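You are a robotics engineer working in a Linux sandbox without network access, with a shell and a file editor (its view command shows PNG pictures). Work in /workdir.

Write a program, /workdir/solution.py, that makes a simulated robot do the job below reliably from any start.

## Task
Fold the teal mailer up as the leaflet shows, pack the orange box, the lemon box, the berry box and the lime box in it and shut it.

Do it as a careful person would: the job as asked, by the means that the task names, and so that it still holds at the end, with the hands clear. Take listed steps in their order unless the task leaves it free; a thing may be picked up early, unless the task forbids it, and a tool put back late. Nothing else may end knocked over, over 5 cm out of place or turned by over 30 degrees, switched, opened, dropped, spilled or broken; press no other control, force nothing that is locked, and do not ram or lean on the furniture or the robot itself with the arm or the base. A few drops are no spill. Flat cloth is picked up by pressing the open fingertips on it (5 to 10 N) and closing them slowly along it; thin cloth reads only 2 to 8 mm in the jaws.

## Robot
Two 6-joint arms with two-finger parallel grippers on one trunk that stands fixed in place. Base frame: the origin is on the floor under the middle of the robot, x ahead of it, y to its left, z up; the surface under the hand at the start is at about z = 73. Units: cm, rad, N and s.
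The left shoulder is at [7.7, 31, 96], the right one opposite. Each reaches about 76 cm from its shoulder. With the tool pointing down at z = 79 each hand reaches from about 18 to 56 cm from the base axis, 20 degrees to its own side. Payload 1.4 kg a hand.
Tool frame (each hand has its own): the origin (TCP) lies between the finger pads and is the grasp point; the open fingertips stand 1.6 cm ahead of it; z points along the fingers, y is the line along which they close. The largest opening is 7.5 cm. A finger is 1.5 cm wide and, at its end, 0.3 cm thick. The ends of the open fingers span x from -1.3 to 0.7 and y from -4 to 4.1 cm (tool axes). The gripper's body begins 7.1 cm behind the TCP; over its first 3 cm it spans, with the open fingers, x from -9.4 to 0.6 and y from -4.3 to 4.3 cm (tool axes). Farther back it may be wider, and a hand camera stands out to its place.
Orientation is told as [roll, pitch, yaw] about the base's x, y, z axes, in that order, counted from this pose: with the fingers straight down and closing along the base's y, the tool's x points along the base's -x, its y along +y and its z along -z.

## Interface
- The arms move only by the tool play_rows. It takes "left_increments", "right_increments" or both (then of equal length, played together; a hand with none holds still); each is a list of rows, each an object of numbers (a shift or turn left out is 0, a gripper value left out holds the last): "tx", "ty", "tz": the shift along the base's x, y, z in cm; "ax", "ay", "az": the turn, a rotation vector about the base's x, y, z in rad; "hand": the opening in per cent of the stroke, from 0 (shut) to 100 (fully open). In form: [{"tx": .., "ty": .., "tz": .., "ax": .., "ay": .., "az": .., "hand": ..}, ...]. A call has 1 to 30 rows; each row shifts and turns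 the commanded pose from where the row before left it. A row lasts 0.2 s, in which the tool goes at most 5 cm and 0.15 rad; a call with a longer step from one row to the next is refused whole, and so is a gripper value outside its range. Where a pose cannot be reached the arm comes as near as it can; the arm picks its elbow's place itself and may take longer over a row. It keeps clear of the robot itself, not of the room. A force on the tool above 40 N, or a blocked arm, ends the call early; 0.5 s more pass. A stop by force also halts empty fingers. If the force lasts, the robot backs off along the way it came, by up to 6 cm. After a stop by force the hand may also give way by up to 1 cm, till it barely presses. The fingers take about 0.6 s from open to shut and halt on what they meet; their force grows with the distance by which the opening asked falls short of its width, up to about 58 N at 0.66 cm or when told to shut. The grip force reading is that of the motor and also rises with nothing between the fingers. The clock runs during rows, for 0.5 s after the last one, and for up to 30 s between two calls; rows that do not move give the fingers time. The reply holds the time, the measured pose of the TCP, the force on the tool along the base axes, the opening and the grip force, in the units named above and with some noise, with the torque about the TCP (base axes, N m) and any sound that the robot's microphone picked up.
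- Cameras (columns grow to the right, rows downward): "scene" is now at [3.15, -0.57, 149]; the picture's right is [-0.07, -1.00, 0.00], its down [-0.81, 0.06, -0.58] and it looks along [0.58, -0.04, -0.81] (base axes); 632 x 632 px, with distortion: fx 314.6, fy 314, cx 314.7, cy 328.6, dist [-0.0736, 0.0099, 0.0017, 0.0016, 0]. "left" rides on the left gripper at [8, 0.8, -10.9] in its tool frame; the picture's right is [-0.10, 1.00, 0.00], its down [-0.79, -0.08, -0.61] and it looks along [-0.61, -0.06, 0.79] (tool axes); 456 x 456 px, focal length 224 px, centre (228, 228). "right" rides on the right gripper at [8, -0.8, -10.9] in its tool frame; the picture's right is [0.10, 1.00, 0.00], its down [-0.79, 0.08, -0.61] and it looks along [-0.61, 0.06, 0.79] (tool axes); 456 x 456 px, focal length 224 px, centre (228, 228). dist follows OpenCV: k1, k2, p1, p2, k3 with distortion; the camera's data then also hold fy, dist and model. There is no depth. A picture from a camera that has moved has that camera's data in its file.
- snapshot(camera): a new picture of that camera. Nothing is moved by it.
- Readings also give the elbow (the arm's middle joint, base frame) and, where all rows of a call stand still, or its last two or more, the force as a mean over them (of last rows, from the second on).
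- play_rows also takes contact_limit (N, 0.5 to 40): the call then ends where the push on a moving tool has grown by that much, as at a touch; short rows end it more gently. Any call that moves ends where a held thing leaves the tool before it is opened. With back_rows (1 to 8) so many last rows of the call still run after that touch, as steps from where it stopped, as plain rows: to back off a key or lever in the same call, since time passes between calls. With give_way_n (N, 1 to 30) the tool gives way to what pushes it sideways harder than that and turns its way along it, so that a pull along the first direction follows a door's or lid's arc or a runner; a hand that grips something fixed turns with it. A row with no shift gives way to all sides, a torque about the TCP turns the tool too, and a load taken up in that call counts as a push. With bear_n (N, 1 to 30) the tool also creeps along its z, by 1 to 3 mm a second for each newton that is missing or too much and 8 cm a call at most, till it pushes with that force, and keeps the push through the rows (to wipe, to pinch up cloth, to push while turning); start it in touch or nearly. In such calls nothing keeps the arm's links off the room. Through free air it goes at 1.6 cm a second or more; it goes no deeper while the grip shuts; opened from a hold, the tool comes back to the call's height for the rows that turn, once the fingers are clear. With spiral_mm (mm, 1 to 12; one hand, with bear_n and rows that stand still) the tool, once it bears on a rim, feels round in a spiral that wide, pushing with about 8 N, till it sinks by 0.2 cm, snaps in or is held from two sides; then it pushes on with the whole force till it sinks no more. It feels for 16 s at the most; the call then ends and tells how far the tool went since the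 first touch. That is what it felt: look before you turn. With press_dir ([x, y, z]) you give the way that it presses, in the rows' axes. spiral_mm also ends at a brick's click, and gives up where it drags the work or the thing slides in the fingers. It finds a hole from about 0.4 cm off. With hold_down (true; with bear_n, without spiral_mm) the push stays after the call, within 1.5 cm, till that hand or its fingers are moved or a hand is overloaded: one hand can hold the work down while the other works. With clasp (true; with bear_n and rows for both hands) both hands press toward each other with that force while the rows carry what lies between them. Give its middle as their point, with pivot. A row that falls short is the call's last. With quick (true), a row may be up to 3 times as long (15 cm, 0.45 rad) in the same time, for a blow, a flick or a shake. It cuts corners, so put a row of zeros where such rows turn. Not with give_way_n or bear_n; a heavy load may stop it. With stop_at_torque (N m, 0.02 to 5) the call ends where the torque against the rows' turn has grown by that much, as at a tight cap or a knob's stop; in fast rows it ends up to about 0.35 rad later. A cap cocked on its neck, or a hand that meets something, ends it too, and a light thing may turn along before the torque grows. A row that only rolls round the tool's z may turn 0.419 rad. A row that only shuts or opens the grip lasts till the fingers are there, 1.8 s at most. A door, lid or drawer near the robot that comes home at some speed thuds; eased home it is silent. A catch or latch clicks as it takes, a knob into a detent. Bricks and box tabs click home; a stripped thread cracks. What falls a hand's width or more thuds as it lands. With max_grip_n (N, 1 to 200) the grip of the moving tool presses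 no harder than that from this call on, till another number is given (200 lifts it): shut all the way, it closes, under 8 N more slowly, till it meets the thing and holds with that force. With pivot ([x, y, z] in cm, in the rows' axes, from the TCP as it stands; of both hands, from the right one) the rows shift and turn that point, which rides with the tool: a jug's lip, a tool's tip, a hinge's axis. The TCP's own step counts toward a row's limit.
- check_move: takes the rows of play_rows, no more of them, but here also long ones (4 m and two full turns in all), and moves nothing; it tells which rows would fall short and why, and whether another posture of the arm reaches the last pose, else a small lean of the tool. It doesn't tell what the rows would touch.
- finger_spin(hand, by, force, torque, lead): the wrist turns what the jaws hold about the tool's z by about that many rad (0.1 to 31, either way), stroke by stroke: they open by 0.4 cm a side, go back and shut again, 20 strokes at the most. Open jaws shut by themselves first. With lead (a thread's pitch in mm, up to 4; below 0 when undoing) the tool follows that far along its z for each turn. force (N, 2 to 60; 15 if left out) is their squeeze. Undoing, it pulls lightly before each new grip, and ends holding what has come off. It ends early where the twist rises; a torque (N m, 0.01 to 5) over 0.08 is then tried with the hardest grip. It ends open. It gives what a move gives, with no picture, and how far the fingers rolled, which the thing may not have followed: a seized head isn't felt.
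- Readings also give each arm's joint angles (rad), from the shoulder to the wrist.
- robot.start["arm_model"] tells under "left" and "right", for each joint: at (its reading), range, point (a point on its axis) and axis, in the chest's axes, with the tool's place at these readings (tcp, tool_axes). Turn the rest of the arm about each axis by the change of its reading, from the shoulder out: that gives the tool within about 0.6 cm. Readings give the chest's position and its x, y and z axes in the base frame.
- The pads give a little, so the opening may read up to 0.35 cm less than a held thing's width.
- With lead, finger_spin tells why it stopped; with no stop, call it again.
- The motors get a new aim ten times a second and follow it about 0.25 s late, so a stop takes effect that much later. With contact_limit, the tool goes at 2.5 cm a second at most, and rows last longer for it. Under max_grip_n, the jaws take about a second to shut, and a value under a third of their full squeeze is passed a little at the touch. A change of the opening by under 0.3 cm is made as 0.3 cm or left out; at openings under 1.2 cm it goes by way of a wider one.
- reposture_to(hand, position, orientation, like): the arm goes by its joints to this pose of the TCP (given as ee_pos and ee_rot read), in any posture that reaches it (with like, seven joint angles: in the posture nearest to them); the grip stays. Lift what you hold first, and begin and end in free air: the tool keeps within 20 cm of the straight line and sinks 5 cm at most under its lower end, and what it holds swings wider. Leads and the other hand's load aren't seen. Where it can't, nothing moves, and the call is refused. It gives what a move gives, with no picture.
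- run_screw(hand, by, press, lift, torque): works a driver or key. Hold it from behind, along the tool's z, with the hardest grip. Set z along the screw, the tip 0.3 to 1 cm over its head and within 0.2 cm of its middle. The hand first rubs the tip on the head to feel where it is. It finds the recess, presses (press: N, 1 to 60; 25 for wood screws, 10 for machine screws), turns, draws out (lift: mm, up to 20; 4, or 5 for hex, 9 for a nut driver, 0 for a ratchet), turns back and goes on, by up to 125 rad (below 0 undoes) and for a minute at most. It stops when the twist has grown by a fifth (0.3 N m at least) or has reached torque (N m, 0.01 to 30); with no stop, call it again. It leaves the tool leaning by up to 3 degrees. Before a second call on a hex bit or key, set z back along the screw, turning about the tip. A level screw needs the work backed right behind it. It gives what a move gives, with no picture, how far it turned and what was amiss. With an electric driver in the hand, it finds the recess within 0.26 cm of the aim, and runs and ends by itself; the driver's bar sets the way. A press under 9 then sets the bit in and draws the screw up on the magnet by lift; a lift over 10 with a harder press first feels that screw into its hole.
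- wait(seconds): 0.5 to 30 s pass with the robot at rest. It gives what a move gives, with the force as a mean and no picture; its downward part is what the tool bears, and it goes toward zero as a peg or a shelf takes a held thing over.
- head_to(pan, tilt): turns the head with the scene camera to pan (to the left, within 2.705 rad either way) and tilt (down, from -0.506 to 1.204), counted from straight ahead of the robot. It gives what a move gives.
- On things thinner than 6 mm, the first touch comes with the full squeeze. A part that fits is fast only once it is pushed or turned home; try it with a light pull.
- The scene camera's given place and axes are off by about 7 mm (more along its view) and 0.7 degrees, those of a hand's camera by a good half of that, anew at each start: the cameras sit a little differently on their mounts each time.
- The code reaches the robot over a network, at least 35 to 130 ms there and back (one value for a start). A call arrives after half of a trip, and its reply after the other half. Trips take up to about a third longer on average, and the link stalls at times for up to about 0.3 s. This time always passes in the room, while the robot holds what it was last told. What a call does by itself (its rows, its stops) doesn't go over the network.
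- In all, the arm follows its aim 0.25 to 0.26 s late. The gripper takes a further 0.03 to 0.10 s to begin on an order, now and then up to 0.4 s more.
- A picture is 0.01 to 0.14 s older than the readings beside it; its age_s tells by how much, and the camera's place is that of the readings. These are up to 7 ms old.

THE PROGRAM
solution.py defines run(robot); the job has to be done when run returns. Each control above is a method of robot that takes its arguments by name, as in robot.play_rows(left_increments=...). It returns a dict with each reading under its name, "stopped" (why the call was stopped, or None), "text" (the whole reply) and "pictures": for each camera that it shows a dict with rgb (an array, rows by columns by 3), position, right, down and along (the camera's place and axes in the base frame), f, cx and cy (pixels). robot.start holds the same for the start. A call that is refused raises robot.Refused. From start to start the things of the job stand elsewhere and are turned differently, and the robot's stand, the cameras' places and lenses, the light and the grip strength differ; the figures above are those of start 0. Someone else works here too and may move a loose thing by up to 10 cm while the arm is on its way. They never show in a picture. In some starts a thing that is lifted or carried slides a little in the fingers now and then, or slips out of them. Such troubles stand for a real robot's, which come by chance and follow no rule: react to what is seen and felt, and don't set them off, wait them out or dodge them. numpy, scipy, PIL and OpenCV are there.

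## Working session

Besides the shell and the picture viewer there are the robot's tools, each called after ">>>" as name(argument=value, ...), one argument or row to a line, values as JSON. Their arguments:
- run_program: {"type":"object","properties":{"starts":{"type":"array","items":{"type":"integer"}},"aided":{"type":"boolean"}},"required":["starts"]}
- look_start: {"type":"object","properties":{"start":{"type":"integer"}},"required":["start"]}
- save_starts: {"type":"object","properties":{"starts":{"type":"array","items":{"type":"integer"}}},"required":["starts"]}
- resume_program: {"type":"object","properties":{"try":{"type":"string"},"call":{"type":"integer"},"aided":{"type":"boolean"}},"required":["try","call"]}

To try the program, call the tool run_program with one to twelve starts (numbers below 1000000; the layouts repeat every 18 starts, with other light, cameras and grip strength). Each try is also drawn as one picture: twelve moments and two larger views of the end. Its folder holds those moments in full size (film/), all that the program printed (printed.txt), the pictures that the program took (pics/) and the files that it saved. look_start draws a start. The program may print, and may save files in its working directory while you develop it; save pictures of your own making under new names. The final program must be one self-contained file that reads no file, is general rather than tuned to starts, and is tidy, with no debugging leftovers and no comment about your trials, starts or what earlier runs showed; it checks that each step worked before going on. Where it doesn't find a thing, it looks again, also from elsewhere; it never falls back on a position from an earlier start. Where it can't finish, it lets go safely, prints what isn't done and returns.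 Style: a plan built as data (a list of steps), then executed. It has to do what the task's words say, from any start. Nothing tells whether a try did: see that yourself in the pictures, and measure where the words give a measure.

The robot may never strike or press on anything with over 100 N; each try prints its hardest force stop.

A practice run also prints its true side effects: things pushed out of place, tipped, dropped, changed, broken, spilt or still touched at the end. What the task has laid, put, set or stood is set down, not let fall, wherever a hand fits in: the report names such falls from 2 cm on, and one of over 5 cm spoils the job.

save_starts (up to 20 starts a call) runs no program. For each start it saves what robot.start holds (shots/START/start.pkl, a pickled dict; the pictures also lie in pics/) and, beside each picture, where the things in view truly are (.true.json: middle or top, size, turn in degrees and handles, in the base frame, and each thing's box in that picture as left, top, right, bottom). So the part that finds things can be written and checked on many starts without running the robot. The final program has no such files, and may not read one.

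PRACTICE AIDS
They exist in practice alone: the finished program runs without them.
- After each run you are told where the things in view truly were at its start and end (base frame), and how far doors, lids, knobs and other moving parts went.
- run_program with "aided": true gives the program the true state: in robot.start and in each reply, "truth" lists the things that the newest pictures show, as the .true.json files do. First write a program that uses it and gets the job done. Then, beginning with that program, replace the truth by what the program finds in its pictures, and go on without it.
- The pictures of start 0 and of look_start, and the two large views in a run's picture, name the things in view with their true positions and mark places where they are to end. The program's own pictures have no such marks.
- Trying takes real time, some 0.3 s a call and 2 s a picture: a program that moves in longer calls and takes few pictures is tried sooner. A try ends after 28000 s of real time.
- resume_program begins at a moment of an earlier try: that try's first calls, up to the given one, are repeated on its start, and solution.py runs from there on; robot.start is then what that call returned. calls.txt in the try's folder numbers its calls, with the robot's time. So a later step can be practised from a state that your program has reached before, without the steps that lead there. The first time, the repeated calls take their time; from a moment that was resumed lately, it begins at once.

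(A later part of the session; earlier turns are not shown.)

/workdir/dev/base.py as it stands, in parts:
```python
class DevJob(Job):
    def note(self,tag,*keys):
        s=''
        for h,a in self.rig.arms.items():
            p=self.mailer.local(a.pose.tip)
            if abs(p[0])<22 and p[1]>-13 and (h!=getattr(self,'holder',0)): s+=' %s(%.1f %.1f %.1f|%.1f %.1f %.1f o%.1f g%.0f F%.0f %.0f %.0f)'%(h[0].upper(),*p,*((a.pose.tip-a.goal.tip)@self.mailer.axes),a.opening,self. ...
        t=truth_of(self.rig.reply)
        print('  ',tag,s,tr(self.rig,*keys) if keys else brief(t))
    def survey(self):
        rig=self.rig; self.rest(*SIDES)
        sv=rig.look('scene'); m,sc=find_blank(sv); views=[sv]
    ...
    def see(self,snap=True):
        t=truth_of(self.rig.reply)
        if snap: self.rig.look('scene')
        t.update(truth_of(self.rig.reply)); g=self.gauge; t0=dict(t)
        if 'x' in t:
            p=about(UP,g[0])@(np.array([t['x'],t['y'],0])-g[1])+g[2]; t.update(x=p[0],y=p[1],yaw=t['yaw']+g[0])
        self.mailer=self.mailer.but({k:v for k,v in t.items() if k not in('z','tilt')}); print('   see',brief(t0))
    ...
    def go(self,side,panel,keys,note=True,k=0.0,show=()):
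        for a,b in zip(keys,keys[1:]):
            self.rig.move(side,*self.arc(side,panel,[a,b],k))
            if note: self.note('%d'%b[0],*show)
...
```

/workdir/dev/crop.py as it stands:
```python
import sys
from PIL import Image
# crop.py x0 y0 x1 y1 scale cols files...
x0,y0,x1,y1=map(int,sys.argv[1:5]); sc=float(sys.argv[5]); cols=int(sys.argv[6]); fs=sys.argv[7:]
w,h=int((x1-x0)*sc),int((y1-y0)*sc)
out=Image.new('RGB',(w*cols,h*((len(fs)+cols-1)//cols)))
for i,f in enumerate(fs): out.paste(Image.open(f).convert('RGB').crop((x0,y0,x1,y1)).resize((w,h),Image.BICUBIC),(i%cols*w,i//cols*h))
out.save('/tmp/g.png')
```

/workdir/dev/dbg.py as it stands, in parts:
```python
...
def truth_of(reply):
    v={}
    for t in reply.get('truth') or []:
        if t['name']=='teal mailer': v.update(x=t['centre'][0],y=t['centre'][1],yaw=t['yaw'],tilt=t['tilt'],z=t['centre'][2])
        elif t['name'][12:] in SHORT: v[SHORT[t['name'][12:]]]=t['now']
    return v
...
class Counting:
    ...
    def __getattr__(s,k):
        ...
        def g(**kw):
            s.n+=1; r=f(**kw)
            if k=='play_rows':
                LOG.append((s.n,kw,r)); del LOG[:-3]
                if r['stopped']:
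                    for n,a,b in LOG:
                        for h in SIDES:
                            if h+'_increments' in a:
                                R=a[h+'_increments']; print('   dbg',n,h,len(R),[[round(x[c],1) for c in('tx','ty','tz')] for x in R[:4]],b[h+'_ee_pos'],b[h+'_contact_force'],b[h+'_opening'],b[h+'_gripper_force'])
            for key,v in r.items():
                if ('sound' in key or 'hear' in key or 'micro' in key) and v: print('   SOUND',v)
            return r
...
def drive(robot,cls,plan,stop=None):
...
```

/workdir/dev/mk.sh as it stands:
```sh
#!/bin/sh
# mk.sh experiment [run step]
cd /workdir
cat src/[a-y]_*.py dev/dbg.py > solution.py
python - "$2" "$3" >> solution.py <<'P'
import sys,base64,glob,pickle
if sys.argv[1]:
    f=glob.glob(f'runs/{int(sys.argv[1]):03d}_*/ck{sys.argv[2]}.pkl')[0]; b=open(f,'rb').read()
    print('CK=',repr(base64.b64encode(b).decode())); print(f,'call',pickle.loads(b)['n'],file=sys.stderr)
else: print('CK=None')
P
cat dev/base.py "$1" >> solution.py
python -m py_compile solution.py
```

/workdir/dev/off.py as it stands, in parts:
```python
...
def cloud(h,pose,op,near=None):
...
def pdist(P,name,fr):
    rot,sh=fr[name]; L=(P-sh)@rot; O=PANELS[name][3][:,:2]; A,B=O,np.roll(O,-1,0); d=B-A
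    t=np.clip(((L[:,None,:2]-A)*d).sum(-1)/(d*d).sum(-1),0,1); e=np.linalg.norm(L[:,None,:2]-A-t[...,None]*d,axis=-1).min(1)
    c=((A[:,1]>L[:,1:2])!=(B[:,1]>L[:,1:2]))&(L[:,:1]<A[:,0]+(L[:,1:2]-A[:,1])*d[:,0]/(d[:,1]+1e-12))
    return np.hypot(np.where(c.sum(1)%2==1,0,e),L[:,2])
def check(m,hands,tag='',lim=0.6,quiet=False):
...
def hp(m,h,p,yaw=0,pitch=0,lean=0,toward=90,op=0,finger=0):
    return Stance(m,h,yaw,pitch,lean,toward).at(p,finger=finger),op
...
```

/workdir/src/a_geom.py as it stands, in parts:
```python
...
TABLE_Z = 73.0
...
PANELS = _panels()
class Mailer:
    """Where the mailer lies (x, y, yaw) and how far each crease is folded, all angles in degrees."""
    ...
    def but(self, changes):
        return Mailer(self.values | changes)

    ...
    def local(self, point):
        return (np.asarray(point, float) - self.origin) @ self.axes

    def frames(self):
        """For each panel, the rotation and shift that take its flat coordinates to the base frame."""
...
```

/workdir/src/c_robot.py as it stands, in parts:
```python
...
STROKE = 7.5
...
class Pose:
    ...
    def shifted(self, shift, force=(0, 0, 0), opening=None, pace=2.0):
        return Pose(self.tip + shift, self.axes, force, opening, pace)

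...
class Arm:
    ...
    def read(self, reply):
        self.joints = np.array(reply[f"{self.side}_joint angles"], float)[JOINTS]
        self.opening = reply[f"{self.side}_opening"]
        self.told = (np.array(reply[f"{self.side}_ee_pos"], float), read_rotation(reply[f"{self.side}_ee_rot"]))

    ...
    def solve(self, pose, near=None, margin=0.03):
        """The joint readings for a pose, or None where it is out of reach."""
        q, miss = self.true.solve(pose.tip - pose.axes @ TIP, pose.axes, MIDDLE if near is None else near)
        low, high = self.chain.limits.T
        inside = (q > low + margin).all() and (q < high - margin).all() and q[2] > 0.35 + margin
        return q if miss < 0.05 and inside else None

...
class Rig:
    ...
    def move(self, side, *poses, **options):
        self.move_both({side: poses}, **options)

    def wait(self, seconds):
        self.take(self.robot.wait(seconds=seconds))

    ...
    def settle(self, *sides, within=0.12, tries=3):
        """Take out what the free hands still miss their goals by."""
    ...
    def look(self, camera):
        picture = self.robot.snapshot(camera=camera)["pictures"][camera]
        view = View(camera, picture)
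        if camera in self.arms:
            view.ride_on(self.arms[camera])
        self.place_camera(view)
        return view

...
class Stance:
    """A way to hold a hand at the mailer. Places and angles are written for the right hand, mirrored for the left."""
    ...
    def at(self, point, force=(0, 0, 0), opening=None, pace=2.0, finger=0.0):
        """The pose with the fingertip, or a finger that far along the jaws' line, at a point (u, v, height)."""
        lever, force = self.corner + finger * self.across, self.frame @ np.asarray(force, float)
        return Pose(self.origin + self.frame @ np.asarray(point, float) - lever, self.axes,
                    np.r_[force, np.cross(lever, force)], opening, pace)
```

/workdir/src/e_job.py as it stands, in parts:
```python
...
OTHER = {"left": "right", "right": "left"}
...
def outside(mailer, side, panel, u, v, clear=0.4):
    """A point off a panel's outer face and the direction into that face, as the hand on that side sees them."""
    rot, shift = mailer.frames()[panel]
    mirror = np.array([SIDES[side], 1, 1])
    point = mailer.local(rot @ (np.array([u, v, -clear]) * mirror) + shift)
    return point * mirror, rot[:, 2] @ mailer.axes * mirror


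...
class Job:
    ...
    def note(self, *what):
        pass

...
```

>>> resume_program(
  try="043_start5",
  call=66,
  aided=true,
)

```text
start 5: the program ran to its end; ended at 269 s after 63 calls; force stops 0; side effects: none; picture: runs/044_start5/film.png
truly, at the start (base frame, cm): teal mailer middle [37.2, 0.6, 73.1], turned -57.0 degrees; orange box middle [46.4, 32.7, 73.9], turned 145.0 degrees; teal mailer inside top [37.6, 0.8, 73.2], turned -57.0 degrees; lemon box middle [54.5, -17.8, 73.9], turned -93.0 degrees; berry box middle [61.9, 18.7, 73.9], turned -51.0 degrees; lime box middle [52.3, -29.8, 73.9], turned 125.0 degrees; teal mailer left outer wall middle [31.4, 9.7, 73.1], turned to -0.0 degrees (shut 90.0, open 0.0); teal mailer left wall top middle [29.9, 12.0, 73.1], turned to -0.0 degrees (shut 90.0, open 0.0); teal mailer left inner wall middle [28.5, 14.3, 73.1], turned to -0.0 degrees (shut 90.0, open 0.0); teal mailer left back ear middle [37.9, 13.1, 73.1], turned to 0.0 degrees (shut 90.0, open 0.0); teal mailer left front ear middle [25.7, 5.3, 73.1], turned to -0.0 degrees (shut 90.0, open 0.0); teal mailer back wall middle [43.5, 4.6, 73.1], turned to -0.0 degrees (shut 90.0, open 0.0); teal mailer front wall middle [31.0, -3.3, 73.1], turned to 0.0 degrees (shut 90.0, open 0.0); teal mailer left lid wing middle [44.7, 16.4, 73.1], turned to 0.0 degrees (shut 90.0, open 0.0); flask cup middle [47.5, -60.0, 89.6], turned -90.0 degrees; teal mailer lid middle [49.6, 8.5, 73.1], turned to -0.0 degrees (shut 90.0, open 0.0)
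truly, at the end (base frame, cm): teal mailer middle [38.0, 0.3, 73.1], turned -85.0 degrees; orange box middle [46.4, 32.7, 73.9], turned 145.0 degrees; teal mailer inside top [38.4, 0.3, 73.2], turned -85.0 degrees; lemon box middle [41.5, -29.3, 73.9], turned -180.0 degrees; berry box middle [61.9, 18.7, 73.9], turned -51.0 degrees; lime box middle [52.3, -29.8, 73.9], turned 125.0 degrees; teal mailer right front ear middle [33.8, -10.3, 75.4], turned to -1.0 degrees (shut 90.0, open 0.0); teal mailer left inner wall middle [36.5, 16.4, 73.1], turned to 0.5 degrees (shut 90.0, open 0.0); teal mailer left front ear middle [31.9, 9.9, 75.4], turned to -1.0 degrees (shut 90.0, open 0.0); teal mailer right inner wall middle [39.6, -15.9, 73.1], turned to -0.0 degrees (shut 90.0, open 0.0); teal mailer left wall top middle [36.8, 13.7, 73.1], turned to -0.5 degrees (shut 90.0, open 0.0); teal mailer left lid wing middle [42.8, 10.0, 83.0], turned to 0.1 degrees (shut 90.0, open 0.0); teal mailer right wall top middle [39.3, -13.2, 73.1], turned to 0.5 degrees (shut 90.0, open 0.0); teal mailer right lid wing middle [43.8, -8.4, 83.1], turned to 22.5 degrees (shut 90.0, open 0.0); teal mailer left outer wall middle [37.0, 11.0, 73.1], turned to 0.1 degrees (shut 90.0, open 0.0); teal mailer right outer wall middle [39.0, -10.5, 73.1], turned to 0.0 degrees (shut 90.0, open 0.0)
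truly, parts that move: teal mailer left outer wall turns from 90 (shut) to 0 (open) degrees: -0 at the start, -0.2 to 0.1 on the way, 0.1 at the end; teal mailer left wall top turns from 90 (shut) to 0 (open) degrees: -0 at the start, -0.7 to 0.3 on the way, -0.5 at the end; teal mailer left inner wall turns from 90 (shut) to 0 (open) degrees: -0 at the start, -0.1 to 0.6 on the way, 0.5 at the end; teal mailer left back ear turns from 90 (shut) to 0 (open) degrees: 0 at the start, -8.8 to 0.1 on the way, -1.3 at the end; teal mailer left front ear turns from 90 (shut) to 0 (open) degrees: -0 at the start, -7.1 to 0.1 on the way, -1 at the end; teal mailer back wall turns from 90 (shut) to 0 (open) degrees: -0 at the start, -0.2 to 144.8 on the way, 85.1 at the end; teal mailer front wall turns from 90 (shut) to 0 (open) degrees: 0 at the start, 0 to 141 on the way, 83.7 at the end; teal mailer left lid wing turns from 90 (shut) to 0 (open) degrees: 0 at the start, 0 to 0.2 on the way, 0.1 at the end
[4 c66] ramp right right wing
 p32 o6.7>6.6 a13.9 p32 o6.7>6.3 a29.7 p32 o6.7>5.6 a43.9 -> 22.4
   see x=37.5 y=0.5 yaw=-87 rw=22.4
[5 c78] rest right [6 c79] see    see x=37.5 y=0.5 yaw=-87 front=21.7
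[7 c80] hold left (6, -3) [8 c81] wedge
   back  R(8.3 8.7 7.3|-0.0 -0.1 0.3 o0.0 g0 F-0 -5 0) x=37.5 y=0.5 yaw=-87 rw=22.7 front=21.7 back=69.7
[9 c93] withdraw left [10 c95] see    see x=37.5 y=0.5 yaw=-87 rw=22.6 back=69.7
[11 c96] hold left (17.3, 0) [12 c97] stage2
   top  R(4.9 0.3 3.9|-0.2 0.2 0.6 o0.0 g0 F-1 3 2) x=37.4 y=0.5 yaw=-87 rw=22.6 rbe=-8.8 lid=6.4 back=144.8 lbe=-8.8
   out  R(14.0 7.1 10.6|0.0 -0.2 0.0 o0.0 g0 F-1 -3 -2) x=37.4 y=0.5 yaw=-87 rw=22.6
[13 c106] withdraw left [14 c108] rest right [15 c109] see    see x=37.5 y=0.4 yaw=-87 rw=22.6
[16 c110] hold left (6, 1.5) [17 c111] front
   in  R(5.0 -9.8 0.5|-0.1 -0.6 -0.3 o0.0 g0 F1 -4 2) x=37.5 y=0.4 yaw=-87 front=17.5 back=85.4
   45  R(5.0 -8.7 2.4|-0.1 -0.8 -0.1 o0.0 g0 F1 -2 -3) x=37.5 y=0.4 yaw=-87 front=40.1 back=85.4
   65  R(5.4 -7.7 3.0|0.3 -0.9 -0.4 o0.0 g0 F2 -5 -0) x=37.8 y=0.3 yaw=-85 front=49.1 back=85.3
   90  R(5.3 -5.2 3.9|0.2 0.1 0.0 o0.0 g0 F1 -5 2) x=37.9 y=0.3 yaw=-85 front=79.8 back=85.1
   130  R(5.1 -2.5 3.5|0.1 0.3 -0.0 o0.0 g0 F2 -3 3) x=38 y=0.3 yaw=-85 front=122.5 back=85.1
   152  R(4.6 -1.5 2.6|-0.4 0.1 0.2 o0.0 g0 F1 -4 5) x=38 y=0.3 yaw=-85 lfe=-4.6 rfe=-4.6 front=140.5 back=85.1
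   top  R(4.6 -1.4 2.7|-0.5 0.2 0.3 o0.0 g0 F1 -3 5) x=38 y=0.3 yaw=-85 lfe=-7.1 rfe=-7.1 front=141 back=85.1
   out  R(5.1 -6.2 10.8|0.0 0.3 0.3 o0.0 g0 F-1 1 -2) x=38 y=0.3 yaw=-85 back=85.1 front=83.7
[18 c125] withdraw left [19 c127] rest right [20 c128] see    see x=38 y=0.3 yaw=-85 rw=22.5
[21 call 129] end
```

```bash
cd /workdir; ls runs/044_start5/film runs/044_start5/pics | head -40 | tr '\n' ' '; python dev/crop.py 160 60 480 330 1.5 3 $(ls runs/044_start5/film/*.png | sed -n '7,12p')
```

```text
runs/044_start5/film: 00_91s.png 01_103s.png 02_115s.png 03_126s.png 04_145s.png 05_152s.png 06_171s.png 07_190s.png 08_214s.png 09_226s.png 10_256s.png 11_269s.png  runs/044_start5/pics: 090_scene.json 090_scene.png 104_scene.json 104_scene.png 106_scene.json 106_scene.png 125_scene.json 125_scene.png 142_scene.json 142_scene.png 163_scene.json 163_scene.png 
```

View /tmp/g.png

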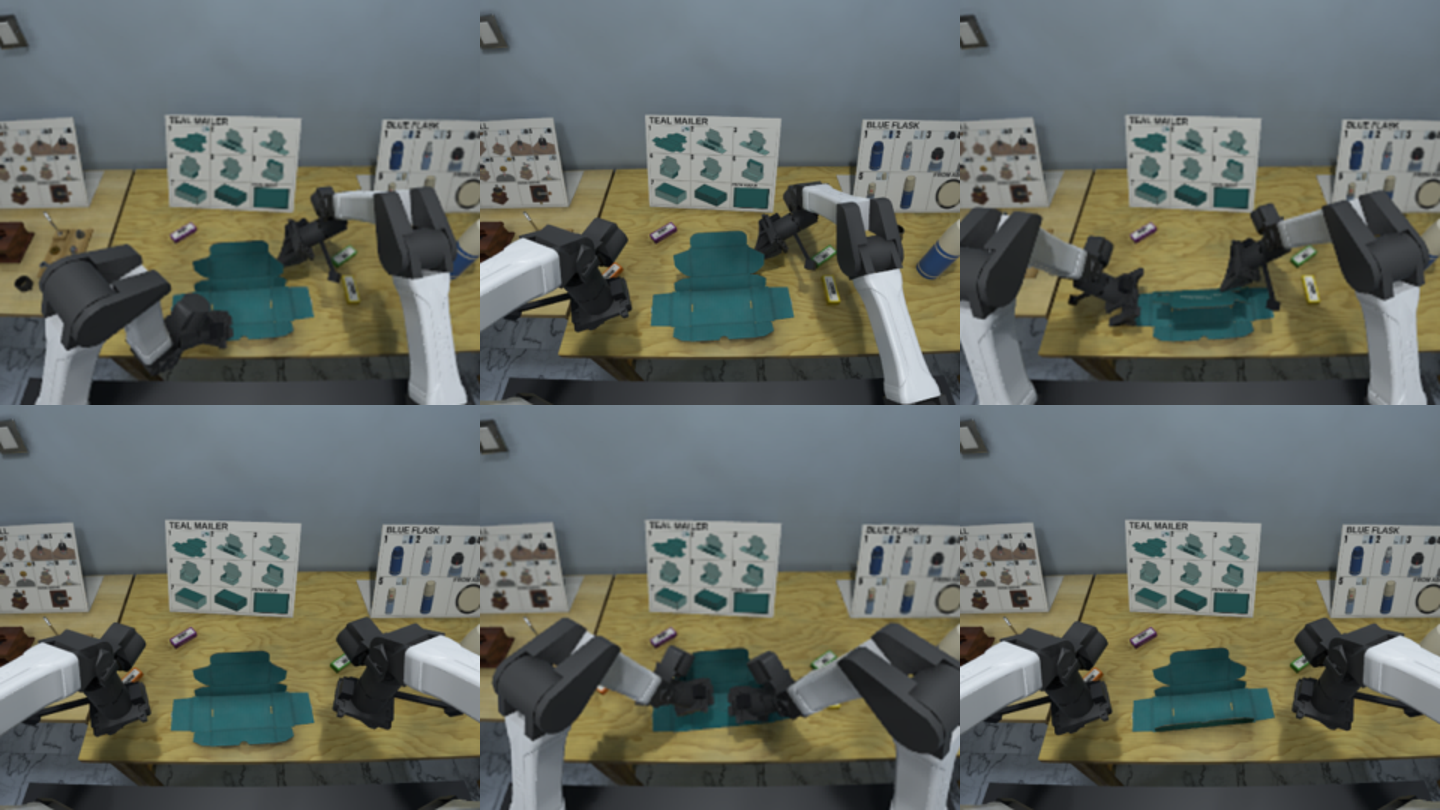

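```bash
cd /workdir; cat > dev/k.py <<'E'
exec(open('/workdir/dev/off.py').read())
m=Mailer(dict(x=38.5,y=0,yaw=-90,back=85,front=84)).but({'right wing':22})
def sweep(m,side,panel,K,other=None,op=0):
    for k in K:
        mm=m.but({panel:k[0]}); p,_=outside(mm,side,panel,*k[1:4])
        H={side:(Stance(mm,side,*k[4:]).at(p),op)}
        if other: H[OTHER[side]]=other
        check(mm,H,f'{k[0]} {p.round(1)}',lim=.3)
E
cat > /tmp/t.py <<'E'
exec(open('/workdir/dev/k.py').read())
h=hp(m,'left',(17.3,0,.15),0,38,0,90,7.5)
KB=[(-25,11.5,6.3,.7,-90,0,50,180),(0,11.5,6.3,.7,-90,0,50,180),(45,11.5,6.3,.6,-90,15,45,180),(90,11.5,6.3,.4,-90,30,30,180),(120,11.5,6.3,.7,-90,38,20,180),(152,11.5,6.3,1.0,-90,38,10,180)]
sweep(m,'right','right back ear',KB,h)
KF=[(-25,11.5,-6.3,.4,0,35,0,90),(0,11.5,-6.3,.4,0,35,0,90),(45,11.5,-6.3,.9,0,35,0,90),(90,11.5,-6.3,1,0,35,0,90),(120,11.5,-6.3,.9,0,35,5,-90),(152,11.5,-6.3,.7,0,35,10,-90)]
sweep(m.but({'right back ear':90}),'right','right front ear',KF,h)
E
python /tmp/t.py
```

```text
-25 [10.9  7.1  1.3] r.fing-rbe 0.1
0 [11.5  5.7  1.4] r.fing-rbe 0.0
45 [10.9  3.   1.7] ok
90 [8.5 1.6 1.8] r.fing-rw 0.0
120 [6.9 1.7 1.8] r.fing-rw 0.0
152 [5.5 2.5 1.7] r.fing-lid 0.0; r.fing-rw 0.0
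-25 [11.  -6.8  1.3] r.fing-rfe 0.0
0 [11.5 -5.4  1.4] r.fing-rfe 0.1
45 [11.1 -3.2  1.7] r.fing-rfe 0.1
90 [ 9.  -1.6  1.8] r.fing-rfe 0.3
120 [ 7.1 -1.6  1.8] ok
152 [ 5.3 -2.8  1.7] ok
```

```bash
cd /workdir; cat > /tmp/t.py <<'E'
exec(open('/workdir/dev/k.py').read())
h=hp(m,'left',(17.3,0,.15),0,38,0,90,7.5)
for P in (-30,-36):
  KB=[(-25,11.5,6.5,.4,180,P,0,90),(0,11.5,6.5,.4,180,P,0,90),(45,11.5,6.5,.4,180,P,10,90),(90,11.5,6.5,.3,180,P,22,90),(120,11.5,6.5,.4,180,P,30,90),(152,11.5,6.5,.4,180,P,35,90)]
  sweep(m,'right','right back ear',KB,h); print()
print(np.degrees(ARMS['right'].chain.limits).round())
print(np.degrees(ARMS['right'].solve(Stance(m,'right',180,-35,20,90).at([8,2,2]))).round())
E
python /tmp/t.py
```

```text
-25 [11.   6.8  1.5] r.fing-rbe 0.0
0 [11.5  5.4  1.6] r.fing-rbe 0.1
45 [10.8  2.9  1.9] r.fing-rbe 0.0
90 [8.4 1.6 2. ] ok
120 [6.7 1.9 2. ] ok
152 [5.2 3.1 1.9] r:j5=8; r.body-table 1.8

-25 [11.   6.8  1.5] r.fing-rbe 0.0
0 [11.5  5.4  1.6] r.fing-rbe 0.1
45 [10.8  2.9  1.9] r.fing-rbe 0.1
90 [8.4 1.6 2. ] ok
120 [6.7 1.9 2. ] r.body-table 1.3
152 [5.2 3.1 1.9] r.body-table 0.8

[[-148.  173.]
 [ -88.  118.]
 [   2.  175.]
 [ -88.   88.]
 [   2.  178.]
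 [-118.  118.]]
[ 16.  38. 134. -20.  61. 107.]
```

```bash
cd /workdir; cat > dev/x4.py <<'E'
KB=[(-22,11.5,6.5,.5,-165,-26,0,90),(0,11.5,6.5,.4,-165,-26,0,90),(45,11.5,6.5,.4,-165,-26,10,90),(90,11.5,6.5,.3,-165,-26,20,90),(120,11.5,6.5,.4,-165,-26,26,90),(152,11.5,6.5,.4,-165,-26,30,90)]
KF=[(-22,11.5,-6.3,.5,0,35,0,90),(0,11.5,-6.3,.4,0,35,0,90),(45,11.5,-6.3,.9,0,35,0,90),(90,11.5,-6.3,1,0,35,0,90),(120,11.5,-6.3,.9,0,35,5,-90),(152,11.5,-6.3,.7,0,35,10,-90)]
def ear(self,side,which):
    rig,m=self.rig,self.mailer; K=KB if which=='back' else KF; panel=f'{side} {which} ear'
    p,_=outside(m.but({panel:K[0][0]}),side,panel,*K[0][1:4]); st=Stance(m,side,*K[0][4:])
    rig.move(side,st.at(p+[5,0,6],opening=0,pace=None),st.at(p+[3,0,.5]),st.at(p,pace=1)); self.note('in',panel,which)
    self.go(side,panel,K,0,.045); rig.wait(6); self.note('top')
    B=[K[5],K[4],K[3],(70,*K[3][1:])]
    self.go(side,panel,B,0)
    g=rig.arms[side].goal; rig.move(side,g.shifted(st.frame@[3,0,2]),g.shifted(st.frame@[6,0,7])); self.note('out')
DevJob.ear=ear
PLAN=[()]*21
for s in ('right','left'):
    PLAN+=[('hold',OTHER[s],(17.3,0),(0,38,0,90),STROKE,22),('ear',s,'back'),('ear',s,'front'),('withdraw',OTHER[s]),('rest',s),('see',)]
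def run(robot): drive(robot,DevJob,PLAN)
E
sh dev/mk.sh dev/x4.py 44 21
```

```text
runs/044_start5/ck21.pkl call 129
```

>>> resume_program(
  try="044_start5",
  call=129,
  aided=true,
)

```text
start 5: the program ran to its end; ended at 413 s after 54 calls; force stops 0; side effects: none; picture: runs/045_start5/film.png
truly, at the start (base frame, cm): teal mailer middle [37.2, 0.6, 73.1], turned -57.0 degrees; orange box middle [46.4, 32.7, 73.9], turned 145.0 degrees; teal mailer inside top [37.6, 0.8, 73.2], turned -57.0 degrees; lemon box middle [54.5, -17.8, 73.9], turned -93.0 degrees; berry box middle [61.9, 18.7, 73.9], turned -51.0 degrees; lime box middle [52.3, -29.8, 73.9], turned 125.0 degrees; teal mailer left outer wall middle [31.4, 9.7, 73.1], turned to -0.0 degrees (shut 90.0, open 0.0); teal mailer left wall top middle [29.9, 12.0, 73.1], turned to -0.0 degrees (shut 90.0, open 0.0); teal mailer left inner wall middle [28.5, 14.3, 73.1], turned to -0.0 degrees (shut 90.0, open 0.0); teal mailer left back ear middle [37.9, 13.1, 73.1], turned to 0.0 degrees (shut 90.0, open 0.0); teal mailer left front ear middle [25.7, 5.3, 73.1], turned to -0.0 degrees (shut 90.0, open 0.0); teal mailer back wall middle [43.5, 4.6, 73.1], turned to -0.0 degrees (shut 90.0, open 0.0); teal mailer front wall middle [31.0, -3.3, 73.1], turned to 0.0 degrees (shut 90.0, open 0.0); teal mailer left lid wing middle [44.7, 16.4, 73.1], turned to 0.0 degrees (shut 90.0, open 0.0); flask cup middle [47.5, -60.0, 89.6], turned -90.0 degrees; teal mailer lid middle [49.6, 8.5, 73.1], turned to -0.0 degrees (shut 90.0, open 0.0)
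truly, at the end (base frame, cm): teal mailer middle [38.1, 0.3, 73.1], turned -85.0 degrees; orange box middle [46.4, 32.7, 73.9], turned 145.0 degrees; teal mailer inside top [38.5, 0.3, 73.2], turned -85.0 degrees; lemon box middle [41.5, -29.3, 73.9], turned -180.0 degrees; berry box middle [61.9, 18.7, 73.9], turned -51.0 degrees; lime box middle [52.3, -29.8, 73.9], turned 125.0 degrees; teal mailer right front ear middle [33.9, -10.3, 75.4], turned to 1.4 degrees (shut 90.0, open 0.0); teal mailer left inner wall middle [36.6, 16.4, 73.1], turned to 0.5 degrees (shut 90.0, open 0.0); teal mailer left front ear middle [32.1, 9.9, 75.4], turned to 1.5 degrees (shut 90.0, open 0.0); teal mailer right inner wall middle [39.6, -15.9, 73.1], turned to 0.6 degrees (shut 90.0, open 0.0); teal mailer left wall top middle [36.8, 13.7, 73.1], turned to -0.5 degrees (shut 90.0, open 0.0); teal mailer left lid wing middle [42.7, 9.2, 83.1], turned to 57.3 degrees (shut 90.0, open 0.0); teal mailer right wall top middle [39.3, -13.2, 73.1], turned to -0.6 degrees (shut 90.0, open 0.0); teal mailer left outer wall middle [37.1, 11.0, 73.1], turned to 0.0 degrees (shut 90.0, open 0.0); teal mailer right lid wing middle [44.4, -7.8, 83.1], turned to 51.1 degrees (shut 90.0, open 0.0); teal mailer right outer wall middle [39.1, -10.5, 73.1], turned to 0.0 degrees (shut 90.0, open 0.0)
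truly, parts that move: teal mailer left outer wall turns from 90 (shut) to 0 (open) degrees: -0 at the start, -0.2 to 2.2 on the way, 0 at the end; teal mailer left wall top turns from 90 (shut) to 0 (open) degrees: -0 at the start, -0.7 to 0.3 on the way, -0.5 at the end; teal mailer left inner wall turns from 90 (shut) to 0 (open) degrees: -0 at the start, -0.1 to 0.7 on the way, 0.5 at the end; teal mailer left back ear turns from 90 (shut) to 0 (open) degrees: 0 at the start, -8.8 to 157 on the way, 92.4 at the end; teal mailer left front ear turns from 90 (shut) to 0 (open) degrees: -0 at the start, -7.1 to 3.9 on the way, 1.5 at the end; teal mailer back wall turns from 90 (shut) to 0 (open) degrees: -0 at the start, -0.2 to 144.8 on the way, 78 at the end; teal mailer front wall turns from 90 (shut) to 0 (open) degrees: 0 at the start, 0 to 141 on the way, 83.7 at the end; teal mailer left lid wing turns from 90 (shut) to 0 (open) degrees: 0 at the start, 0 to 99.8 on the way, 57.3 at the end
[21 c129] hold left (17.3, 0) [22 c130] ear right back
   in  R(10.9 6.8 0.8|0.3 -0.2 -0.4 o0.0 g0 F1 -3 0) -1.2 85
   top  R(5.2 3.7 2.2|0.5 0.4 -0.2 o0.0 g0 F2 -2 1) x=38 y=0.2 yaw=-85 tilt=2 rbe=153.8 back=77.3 rw=89.8
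   out  R(15.2 2.4 9.9|0.1 0.1 0.1 o0.0 g0 F-1 0 -1) x=38 y=0.2 yaw=-85 rw=51.3 rbe=90.4
[23 c141] ear right front
   in  R(13.7 -6.9 0.1|3.1 -0.1 0.8 o0.0 g0 F14 -4 25) -1 nan
   top  R(5.1 -5.6 2.8|0.2 -0.3 -0.2 o0.0 g0 F1 -2 1) x=38 y=0.2 yaw=-85 front=98.2 rbe=90.3
   out  R(15.9 -4.8 10.6|0.2 0.3 0.0 o0.0 g0 F-0 -1 -2) x=38 y=0.2 yaw=-85 rw=51.2
[24 c152] withdraw left [25 c154] rest right [26 c155] see    see x=38 y=0.2 yaw=-85 rw=51.2
[27 c156] hold right (17.3, 0) [28 c157] ear left back
   in  L(-10.3 7.2 1.1|0.2 0.2 -0.1 o0.0 g37 F-1 -2 1) -0.8 79.4
   top  L(-4.7 3.8 2.5|0.1 0.5 0.0 o0.0 g37 F-2 -2 1) x=38 y=0.2 yaw=-85 lbe=157 back=75 lw=99.8 lid=2.2
   out  L(-14.9 2.6 10.1|0.1 0.3 0.3 o0.0 g37 F0 1 -0) x=38 y=0.2 yaw=-85 lw=57.4 rbe=90.3 lbe=92.5
[29 c168] ear left front
   in  L(-13.6 -7.3 0.0|-3.0 -0.5 0.7 o0.0 g38 F-18 -7 32) -0.9 nan
   top  L(-4.8 -5.9 2.7|0.1 -0.6 -0.2 o0.0 g37 F-1 -1 1) x=38.1 y=0.2 yaw=-85 front=93.8 lbe=92.4 rbe=90.2
   out  L(-15.6 -5.0 10.8|0.2 0.2 0.2 o0.0 g37 F2 -1 -1) x=38.1 y=0.2 yaw=-85 rbe=90.2 lw=57.3 rw=51.1
[30 c179] withdraw right [31 c181] rest left [32 c182] see    see x=38.1 y=0.3 yaw=-85 lw=57.3 rw=51.1 lbe=92.4
[33 call 183] end
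```

```bash
cd /workdir; ls runs/045_start5/film | tr '\n' ' '; sed -n '130,141p' runs/045_start5/calls.txt | tr '\n' ';'; python dev/crop.py 230 150 430 300 3 2 $(ls runs/045_start5/film/*.png | sed -n '7,10p')
```

```text
00_126s.png 01_145s.png 02_165s.png 03_185s.png 04_212s.png 05_236s.png 06_269s.png 07_302s.png 08_337s.png 09_360s.png 10_404s.png 11_413s.png 130 272.8 s play_rows;131 278.8 s play_rows;132 280.4 s play_rows;133 283.0 s play_rows;134 285.6 s play_rows;135 287.6 s play_rows;136 289.6 s play_rows;137 296.2 s wait;138 298.2 s play_rows;139 300.2 s play_rows;140 301.8 s play_rows;141 303.3 s play_rows;
```

View /tmp/g.png

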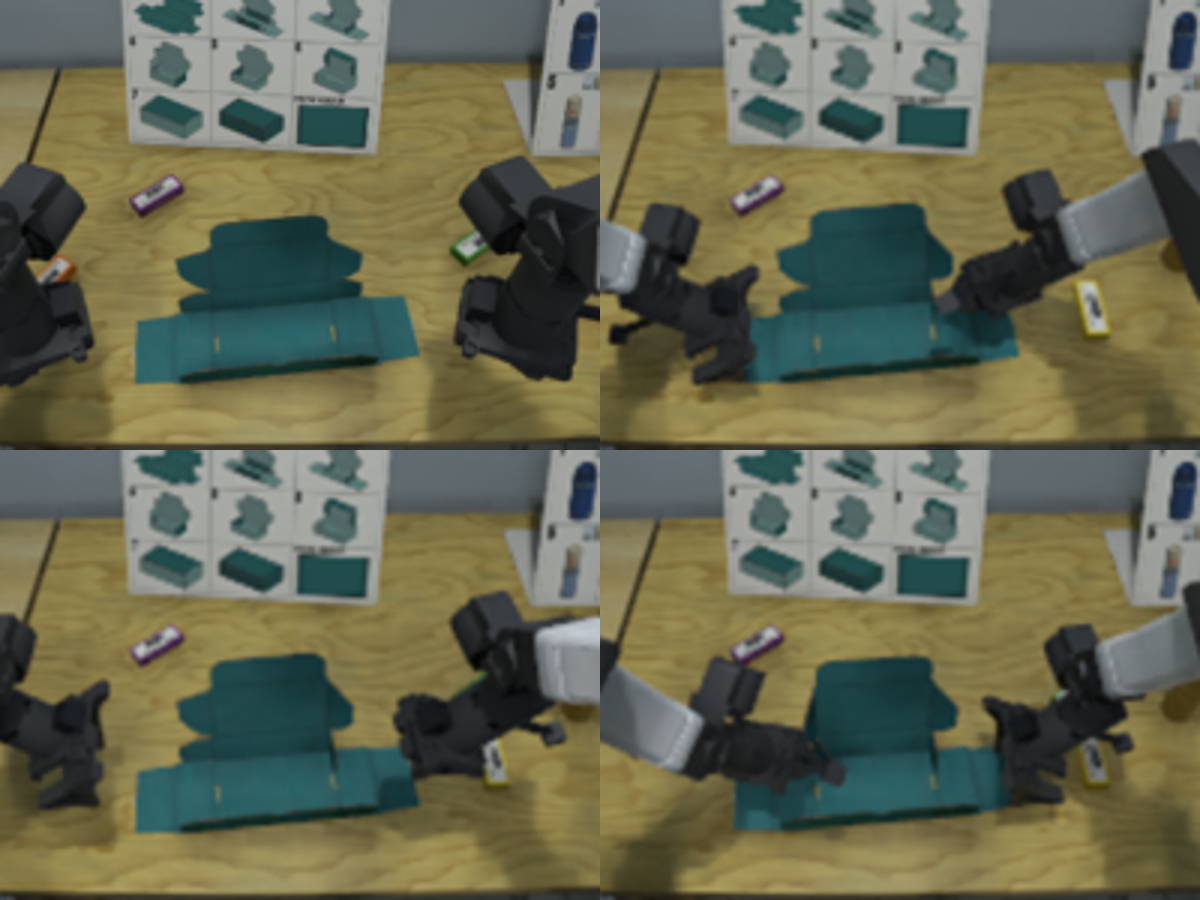

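```bash
cd /workdir; cat > /tmp/t.py <<'E'
exec(open('/workdir/dev/k.py').read())
KB=np.array([(-22,11.5,6.5,.5,-165,-26,0,90),(0,11.5,6.5,.4,-165,-26,0,90),(45,11.5,6.5,.4,-165,-26,10,90),(90,11.5,6.5,.3,-165,-26,20,90),(120,11.5,6.5,.4,-165,-26,26,90),(152,11.5,6.5,.4,-165,-26,30,90)])
for k in KB:
    mm=m.but({'right back ear':k[0]}); p,_=outside(mm,'right','right back ear',*k[1:4]); pose=Stance(mm,'right',*k[4:]).at(p)
    C,_=cloud('right',pose,0); 
    for w in (0,22,90):
        fr=mm.but({'right wing':w}).frames(); print(k[0],w,{n:round(pdist(P,'right wing',fr).min(),1) for n,P in C.items() if n in('fing','cam','body')},end='')
    print(mm.local(C['cam'].mean(0)).round(1))
E
python /tmp/t.py | sed 's/np.float64//g'; ls runs/045_start5/pics; python dev/crop.py 230 250 430 420 4 2 runs/045_start5/pics/*_scene.png
```

```text
-22.0 0 {'body': (2.6), 'cam': (1.1), 'fing': (2.1)}-22.0 22 {'body': (3.2), 'cam': (1.1), 'fing': (2.7)}-22.0 90 {'body': (6.5), 'cam': (1.3), 'fing': (4.0)}[ 9.9  6.5 16.1]
0.0 0 {'body': (2.6), 'cam': (1.2), 'fing': (2.1)}0.0 22 {'body': (3.3), 'cam': (1.3), 'fing': (2.7)}0.0 90 {'body': (6.6), 'cam': (1.5), 'fing': (4.0)}[10.4  5.1 16.2]
45.0 0 {'body': (0.9), 'cam': (4.1), 'fing': (1.1)}45.0 22 {'body': (1.5), 'cam': (3.5), 'fing': (1.0)}45.0 90 {'body': (4.9), 'cam': (2.1), 'fing': (3.6)}[ 9.7  0.1 16.2]
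90.0 0 {'body': (1.5), 'cam': (6.7), 'fing': (2.5)}90.0 22 {'body': (0.2), 'cam': (5.4), 'fing': (1.3)}90.0 90 {'body': (2.4), 'cam': (3.8), 'fing': (1.8)}[ 7.2 -3.7 15.6]
120.0 0 {'body': (1.3), 'cam': (7.2), 'fing': (2.3)}120.0 22 {'body': (0.2), 'cam': (5.7), 'fing': (1.1)}120.0 90 {'body': (0.7), 'cam': (4.8), 'fing': (0.4)}[ 5.6 -4.8 14.9]
152.0 0 {'body': (0.1), 'cam': (6.7), 'fing': (1.0)}152.0 22 {'body': (0.1), 'cam': (5.1), 'fing': (0.0)}152.0 90 {'body': (0.0), 'cam': (3.7), 'fing': (0.0)}[ 4.1 -4.5 14.3]
166_scene.json
166_scene.png
197_scene.json
197_scene.png
227_scene.json
227_scene.png
```

```bash
cd /workdir; cat >> dev/k.py <<'E'
def score(mm,side,pose,op,panel,skip=(),wings=(0,25)):
    C,q=cloud(side,pose,op)
    if q is None: return -9,'reach'
    lo,hi=ARMS[side].chain.limits.T; lo=lo.copy(); lo[2]=.35
    S={'joint':np.degrees(np.minimum(q-lo,hi-q)).min()/5}
    P=np.vstack([C[k][::3] for k in('body','cam','motor')]+[C['fing'][::4]]); 
    S['table']=min(C[k][:,2].min() for k in('body','cam','motor','wrist'))-TABLE_Z-.5
    W=np.vstack([C[k] for k in('wrist','motor','body','cam')]); S['plate']=np.hypot(np.maximum(W[:,0]-16,0),np.maximum(np.abs(W[:,2]-89)-1.5,0)).min()-2
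    fr=mm.frames()
    for n in PANELS:
        if n not in skip and n!=panel and n!='floor' and not n.startswith(OTHER[side]) and not(n.split()[-1] in('outer','rim','inner') and mm[side+' outer']==0): S[n]=pdist(P,n,fr).min()
    k=min(S,key=S.get); return S[k],k
E
cat > /tmp/t.py <<'E'
exec(open('/workdir/dev/k.py').read())
for e in (-20,20,55,90,120,152):
    mm=m.but({'right back ear':e}); p,_=outside(mm,'right','right back ear',11.7,6.8,.4); R=[]
    for yaw in (170,180,190):
      for pitch in (-22,-28,-34,-40):
        for lean in (-10,0,10,20,30,40):
            if e<30 and lean>10 or e>80 and lean<20: continue
            s,k=score(mm,'right',Stance(mm,'right',yaw,pitch,lean,90).at(p),0,'right back ear',('back',)); R.append((round(s,1),k,yaw,pitch,lean))
    print(e,p.round(1),*sorted(R)[::-1][:4])
E
python /tmp/t.py | sed 's/np.float64//g'
```

```text
-20 [11.3  6.7  1.8] ((2.6), 'tuck', 180, -34, -10) ((2.4), 'table', 190, -34, -10) ((2.3), 'table', 190, -40, 0) ((2.3), 'table', 180, -40, 0)
20 [11.6  4.2  2.1] ((2.5), 'table', 190, -40, 0) ((2.5), 'table', 180, -40, 0) ((2.5), 'right wing', 190, -34, 10) ((2.5), 'right wing', 190, -34, -10)
55 [10.5  2.3  2.2] ((2.9), 'table', 190, -28, 40) ((2.9), 'right front ear', 190, -22, 40) ((2.6), 'right wing', 190, -28, 30) ((2.5), 'table', 190, -34, 30)
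90 [8.5 1.4 2.3] ((2.4), 'right wing', 190, -28, 30) ((2.3), 'right wing', 190, -22, 30) ((2.3), 'right wing', 190, -34, 30) ((2.0), 'table', 190, -34, 40)
120 [6.6 1.7 2.3] ((1.7), 'right front ear', 190, -34, 40) ((1.6), 'right front ear', 190, -28, 40) ((1.6), 'front', 190, -22, 40) ((1.5), 'table', 180, -34, 30)
152 [5.  3.  2.2] ((1.0), 'front', 190, -22, 40) ((0.9), 'right wing', 190, -28, 40) ((0.8), 'right wing', 180, -22, 30) ((0.8), 'right wing', 180, -28, 30)
```

```bash
cd /workdir; python - <<'E'
s=open('dev/dbg.py').read()
s=s.replace("LOG=[]\n","LOG=[]; TRUTH={}\n").replace("            if k=='play_rows':\n","            TRUTH.update(truth_of(r))\n            if k=='play_rows':\n")
open('dev/dbg.py','w').write(s)
s=open('dev/base.py').read()
s=s.replace('''        t=truth_of(self.rig.reply)
        if snap: self.rig.look('scene')
        t.update(truth_of(self.rig.reply)); g=self.gauge; t0=dict(t)
''','''        if snap: self.rig.look('scene')
        t=dict(TRUTH); g=self.gauge; t0=dict(t)
''')
s+='''    def set(self,d): self.mailer=self.mailer.but(d)
'''
open('dev/base.py','w').write(s)
s=open('dev/x4.py').read()
i=s.index('KF=')
s="KB=[(-22,11.6,6.7,.5,187,-31,0,90),(0,11.6,6.7,.4,187,-31,3,90),(45,11.6,6.7,.4,187,-30,22,90),(90,11.6,6.7,.3,187,-29,33,90),(120,11.6,6.7,.4,187,-28,37,90),(150,11.6,6.7,.4,187,-26,38,90)]\n"+s[i:].replace("PLAN=[()]*21","PLAN=[()]*21+[('set',{'front':83.7})]")
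open('dev/x4.py','w').write(s)
E
sh dev/mk.sh dev/x4.py 44 21
```

```text
runs/044_start5/ck21.pkl call 129
```

>>> resume_program(
  try="044_start5",
  call=129,
  aided=true,
)

```text
start 5: the program ran to its end; ended at 414 s after 54 calls; force stops 0; side effects: none; picture: runs/046_start5/film.png
truly, at the start (base frame, cm): teal mailer middle [37.2, 0.6, 73.1], turned -57.0 degrees; orange box middle [46.4, 32.7, 73.9], turned 145.0 degrees; teal mailer inside top [37.6, 0.8, 73.2], turned -57.0 degrees; lemon box middle [54.5, -17.8, 73.9], turned -93.0 degrees; berry box middle [61.9, 18.7, 73.9], turned -51.0 degrees; lime box middle [52.3, -29.8, 73.9], turned 125.0 degrees; teal mailer left outer wall middle [31.4, 9.7, 73.1], turned to -0.0 degrees (shut 90.0, open 0.0); teal mailer left wall top middle [29.9, 12.0, 73.1], turned to -0.0 degrees (shut 90.0, open 0.0); teal mailer left inner wall middle [28.5, 14.3, 73.1], turned to -0.0 degrees (shut 90.0, open 0.0); teal mailer left back ear middle [37.9, 13.1, 73.1], turned to 0.0 degrees (shut 90.0, open 0.0); teal mailer left front ear middle [25.7, 5.3, 73.1], turned to -0.0 degrees (shut 90.0, open 0.0); teal mailer back wall middle [43.5, 4.6, 73.1], turned to -0.0 degrees (shut 90.0, open 0.0); teal mailer front wall middle [31.0, -3.3, 73.1], turned to 0.0 degrees (shut 90.0, open 0.0); teal mailer left lid wing middle [44.7, 16.4, 73.1], turned to 0.0 degrees (shut 90.0, open 0.0); flask cup middle [47.5, -60.0, 89.6], turned -90.0 degrees; teal mailer lid middle [49.6, 8.5, 73.1], turned to -0.0 degrees (shut 90.0, open 0.0)
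truly, at the end (base frame, cm): teal mailer middle [39.9, 0.3, 73.1], turned -82.0 degrees; orange box middle [46.4, 32.7, 73.9], turned 145.0 degrees; teal mailer inside top [40.3, 0.3, 73.2], turned -82.0 degrees; lemon box middle [41.5, -29.3, 73.9], turned -180.0 degrees; berry box middle [61.9, 18.7, 73.9], turned -51.0 degrees; lime box middle [52.3, -29.8, 73.9], turned 125.0 degrees; teal mailer left inner wall middle [37.5, 16.3, 73.2], turned to 1.0 degrees (shut 90.0, open 0.0); teal mailer right front ear middle [36.5, -10.5, 75.5], turned to 7.5 degrees (shut 90.0, open 0.0); teal mailer left front ear middle [33.4, 9.6, 75.4], turned to 4.0 degrees (shut 90.0, open 0.0); teal mailer left wall top middle [37.9, 13.6, 73.1], turned to 1.2 degrees (shut 90.0, open 0.0); teal mailer right inner wall middle [42.2, -15.8, 73.1], turned to 0.3 degrees (shut 90.0, open 0.0); teal mailer left outer wall middle [38.3, 10.9, 73.1], turned to 0.1 degrees (shut 90.0, open 0.0); teal mailer right wall top middle [41.8, -13.1, 73.1], turned to -0.1 degrees (shut 90.0, open 0.0); teal mailer left lid wing middle [46.3, 10.6, 82.6], turned to 0.1 degrees (shut 90.0, open 0.0); teal mailer right outer wall middle [41.4, -10.4, 73.1], turned to -0.2 degrees (shut 90.0, open 0.0); teal mailer left back ear middle [42.3, 8.8, 76.0], turned to 89.1 degrees (shut 90.0, open 0.0)
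truly, parts that move: teal mailer left outer wall turns from 90 (shut) to 0 (open) degrees: -0 at the start, -3.2 to 2.1 on the way, 0.1 at the end; teal mailer left wall top turns from 90 (shut) to 0 (open) degrees: -0 at the start, -0.7 to 2 on the way, 1.2 at the end; teal mailer left inner wall turns from 90 (shut) to 0 (open) degrees: -0 at the start, -0 to 1 on the way, 1 at the end; teal mailer left back ear turns from 90 (shut) to 0 (open) degrees: 0 at the start, -1.3 to 151.6 on the way, 89.1 at the end; teal mailer left front ear turns from 90 (shut) to 0 (open) degrees: -0 at the start, -1.4 to 16.5 on the way, 4 at the end; teal mailer back wall turns from 90 (shut) to 0 (open) degrees: -0 at the start, -0 to 85 on the way, 72.3 at the end; teal mailer front wall turns from 90 (shut) to 0 (open) degrees: 0 at the start, 0 to 130.2 on the way, 83.7 at the end; teal mailer left lid wing turns from 90 (shut) to 0 (open) degrees: 0 at the start, 0 to 0.1 on the way, 0.1 at the end
[21 c129] set {'front': 83.7}
[22 c129] hold left (17.3, 0) [23 c130] ear right back
   in  R(10.9 7.0 1.0|0.3 -0.2 -0.4 o0.0 g0 F0 -3 1) -1.2 nan
   top  R(4.7 4.1 3.0|0.1 0.8 0.3 o0.0 g0 F1 -1 0) x=38 y=0.2 yaw=-85 rbe=153.3 back=71.3 rw=22.5
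   out  R(15.2 2.5 10.2|0.1 0.3 0.2 o0.0 g0 F0 -0 -2) x=38 y=0.2 yaw=-85 rw=22.5 rbe=90.2
[24 c141] ear right front
   in  R(10.7 -6.4 1.6|0.1 0.4 -0.0 o0.0 g0 F1 -0 2) -1 nan
   top  R(5.7 -4.3 1.7|0.8 -1.6 -0.3 o0.0 g0 F3 -3 2) x=38.2 y=0.2 yaw=-84 rfe=9.2 front=118.3 ro=-3.5 rbe=90.2
   out  R(16.0 -1.8 9.1|0.2 0.4 -0.0 o0.0 g0 F-0 -0 -1) x=39.5 y=0.2 yaw=-81 rfe=11 rbe=90.2
[25 c152] withdraw left [26 c154] rest right [27 c155] see    see x=39.5 y=0.1 yaw=-81 front=83.7 back=71.4 rfe=11 rbe=90.2 rw=22.4
[28 c156] hold right (17.3, 0) [29 c157] ear left back
   in  L(-10.6 7.4 1.5|0.1 0.3 0.0 o0.0 g36 F-1 -2 1) -1.2 nan
   top  L(-4.4 3.5 2.6|0.2 0.3 0.0 o0.0 g36 F-1 -1 -0) x=39.5 y=0.2 yaw=-81 lbe=151.6 back=72.2 rfe=11
   out  L(-15.0 2.3 10.1|0.1 0.1 0.1 o0.0 g36 F2 2 -2) x=39.5 y=0.2 yaw=-81 rfe=11 rbe=90.1 lbe=89.2
[30 c168] ear left front
   in  L(-10.4 -6.7 1.6|0.2 0.1 0.0 o0.0 g36 F-1 0 -0) -1.3 nan
   top  L(-5.3 -4.1 1.8|-0.4 -1.3 -0.2 o0.0 g36 F-2 -2 1) x=39.8 y=0.2 yaw=-81 lfe=4.1 front=117.1 ro=-3.1 lbe=89.1 rfe=8.9 rbe=90.1
   out  L(-15.5 -2.0 9.3|0.2 0.1 0.2 o0.0 g36 F1 0 -2) x=39.9 y=0.3 yaw=-82 rfe=7.5 lfe=4 rbe=90.1
[31 c179] withdraw right [32 c181] rest left [33 c182] see    see x=39.9 y=0.3 yaw=-82 lfe=4 lbe=89.1 front=83.7 back=72.3 rfe=7.5 rbe=90.1 rw=22.4
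[34 call 183] end
```

```bash
cd /workdir; cat > dev/x4.py <<'E'
KB=[(-22,11.6,5.9,.5,187,-31,8,-90),(0,11.6,5.9,.4,187,-31,8,-90),(25,11.6,6.2,.4,187,-31,-8,-90),(60,11.6,6.5,.3,187,-29,-27,-90),(90,11.6,6.4,.3,187,-27,-31,-90),(134,11.6,5.7,.4,187,-24,-31,-90)]
KF=[(-22,11.6,-5.9,.5,187,-24,22,90),(0,11.6,-5.9,.4,187,-24,22,90),(25,11.6,-6.2,.4,187,-24,18,90),(60,11.6,-6.5,.3,187,-24,10,90),(90,11.6,-6.4,.3,187,-24,5,90),(134,11.6,-5.7,.4,187,-24,0,90)]
def ear(self,side,which):
    rig,m=self.rig,self.mailer; K=KB if which=='back' else KF; panel=f'{side} {which} ear'
    p,_=outside(m.but({panel:K[0][0]}),side,panel,*K[0][1:4]); st=Stance(m,side,*K[0][4:]); p[2]=max(p[2],.8)
    rig.move(side,st.at(p+[5,0,6],opening=0,pace=None),st.at(p+[2,0,1]),st.at(p,pace=1)); rig.settle(side); self.note('in',panel,which)
    self.go(side,panel,K[:2],0,.045); self.go(side,panel,K[1:],1,.045,(panel,which)); rig.wait(6)
    B=[K[5],(90,*K[5][1:4],*K[4][4:]),(60,*K[5][1:4],*K[4][4:])]
    self.go(side,panel,B,0)
    g=rig.arms[side].goal; rig.move(side,g.shifted(st.frame@[3,0,2]),g.shifted(st.frame@[6,0,7])); self.note('out',panel,which)
E
cat > /tmp/t.py <<'E'
exec(open('/workdir/dev/k.py').read()); exec(open('/workdir/dev/x4.py').read())
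for K,n in((KB,'right back ear'),(KF,'right front ear')):
  for k in K:
    mm=m.but({n:k[0]}); p,_=outside(mm,'right',n,*k[1:4]); print(k[0],p.round(1),'%.1f %s'%score(mm,'right',Stance(mm,'right',*k[4:]).at(p),0,n,(n.split()[1],)))
  m=m.but({n:80})
E
python /tmp/t.py; cat >> dev/x4.py <<'E'
DevJob.ear=ear
PLAN=[()]*21+[('set',{'front':83.7})]
for s in ('right','left'):
    PLAN+=[('hold',OTHER[s],(17.3,0),(0,38,0,90),STROKE,22),('ear',s,'back'),('ear',s,'front'),('withdraw',OTHER[s]),('rest',s),('see',)]
def run(robot): drive(robot,DevJob,PLAN)
E
sh dev/mk.sh dev/x4.py 44 21
```

```text
-22 [11.2  6.8  0.9] 1.6 lid
0 [11.6  5.4  1.1] 1.5 right wing
25 [11.4  3.9  1.5] 1.8 right wing
60 [10.1  2.1  1.9] 2.4 right wing
90 [8.4 1.5 1.9] 2.4 right front ear
134 [5.9 2.1 1.1] 1.1 right wing
-22 [11.2 -6.8  0.9] 3.1 joint
0 [11.6 -5.4  1. ] 3.4 table
25 [11.4 -3.9  1.5] 3.7 joint
60 [10.1 -2.1  2. ] 3.2 right back ear
90 [ 8.4 -1.5  2. ] 1.7 right wing
134 [ 5.9 -2.2  1.2] 1.1 right wingruns/044_start5/ck21.pkl call 129
```

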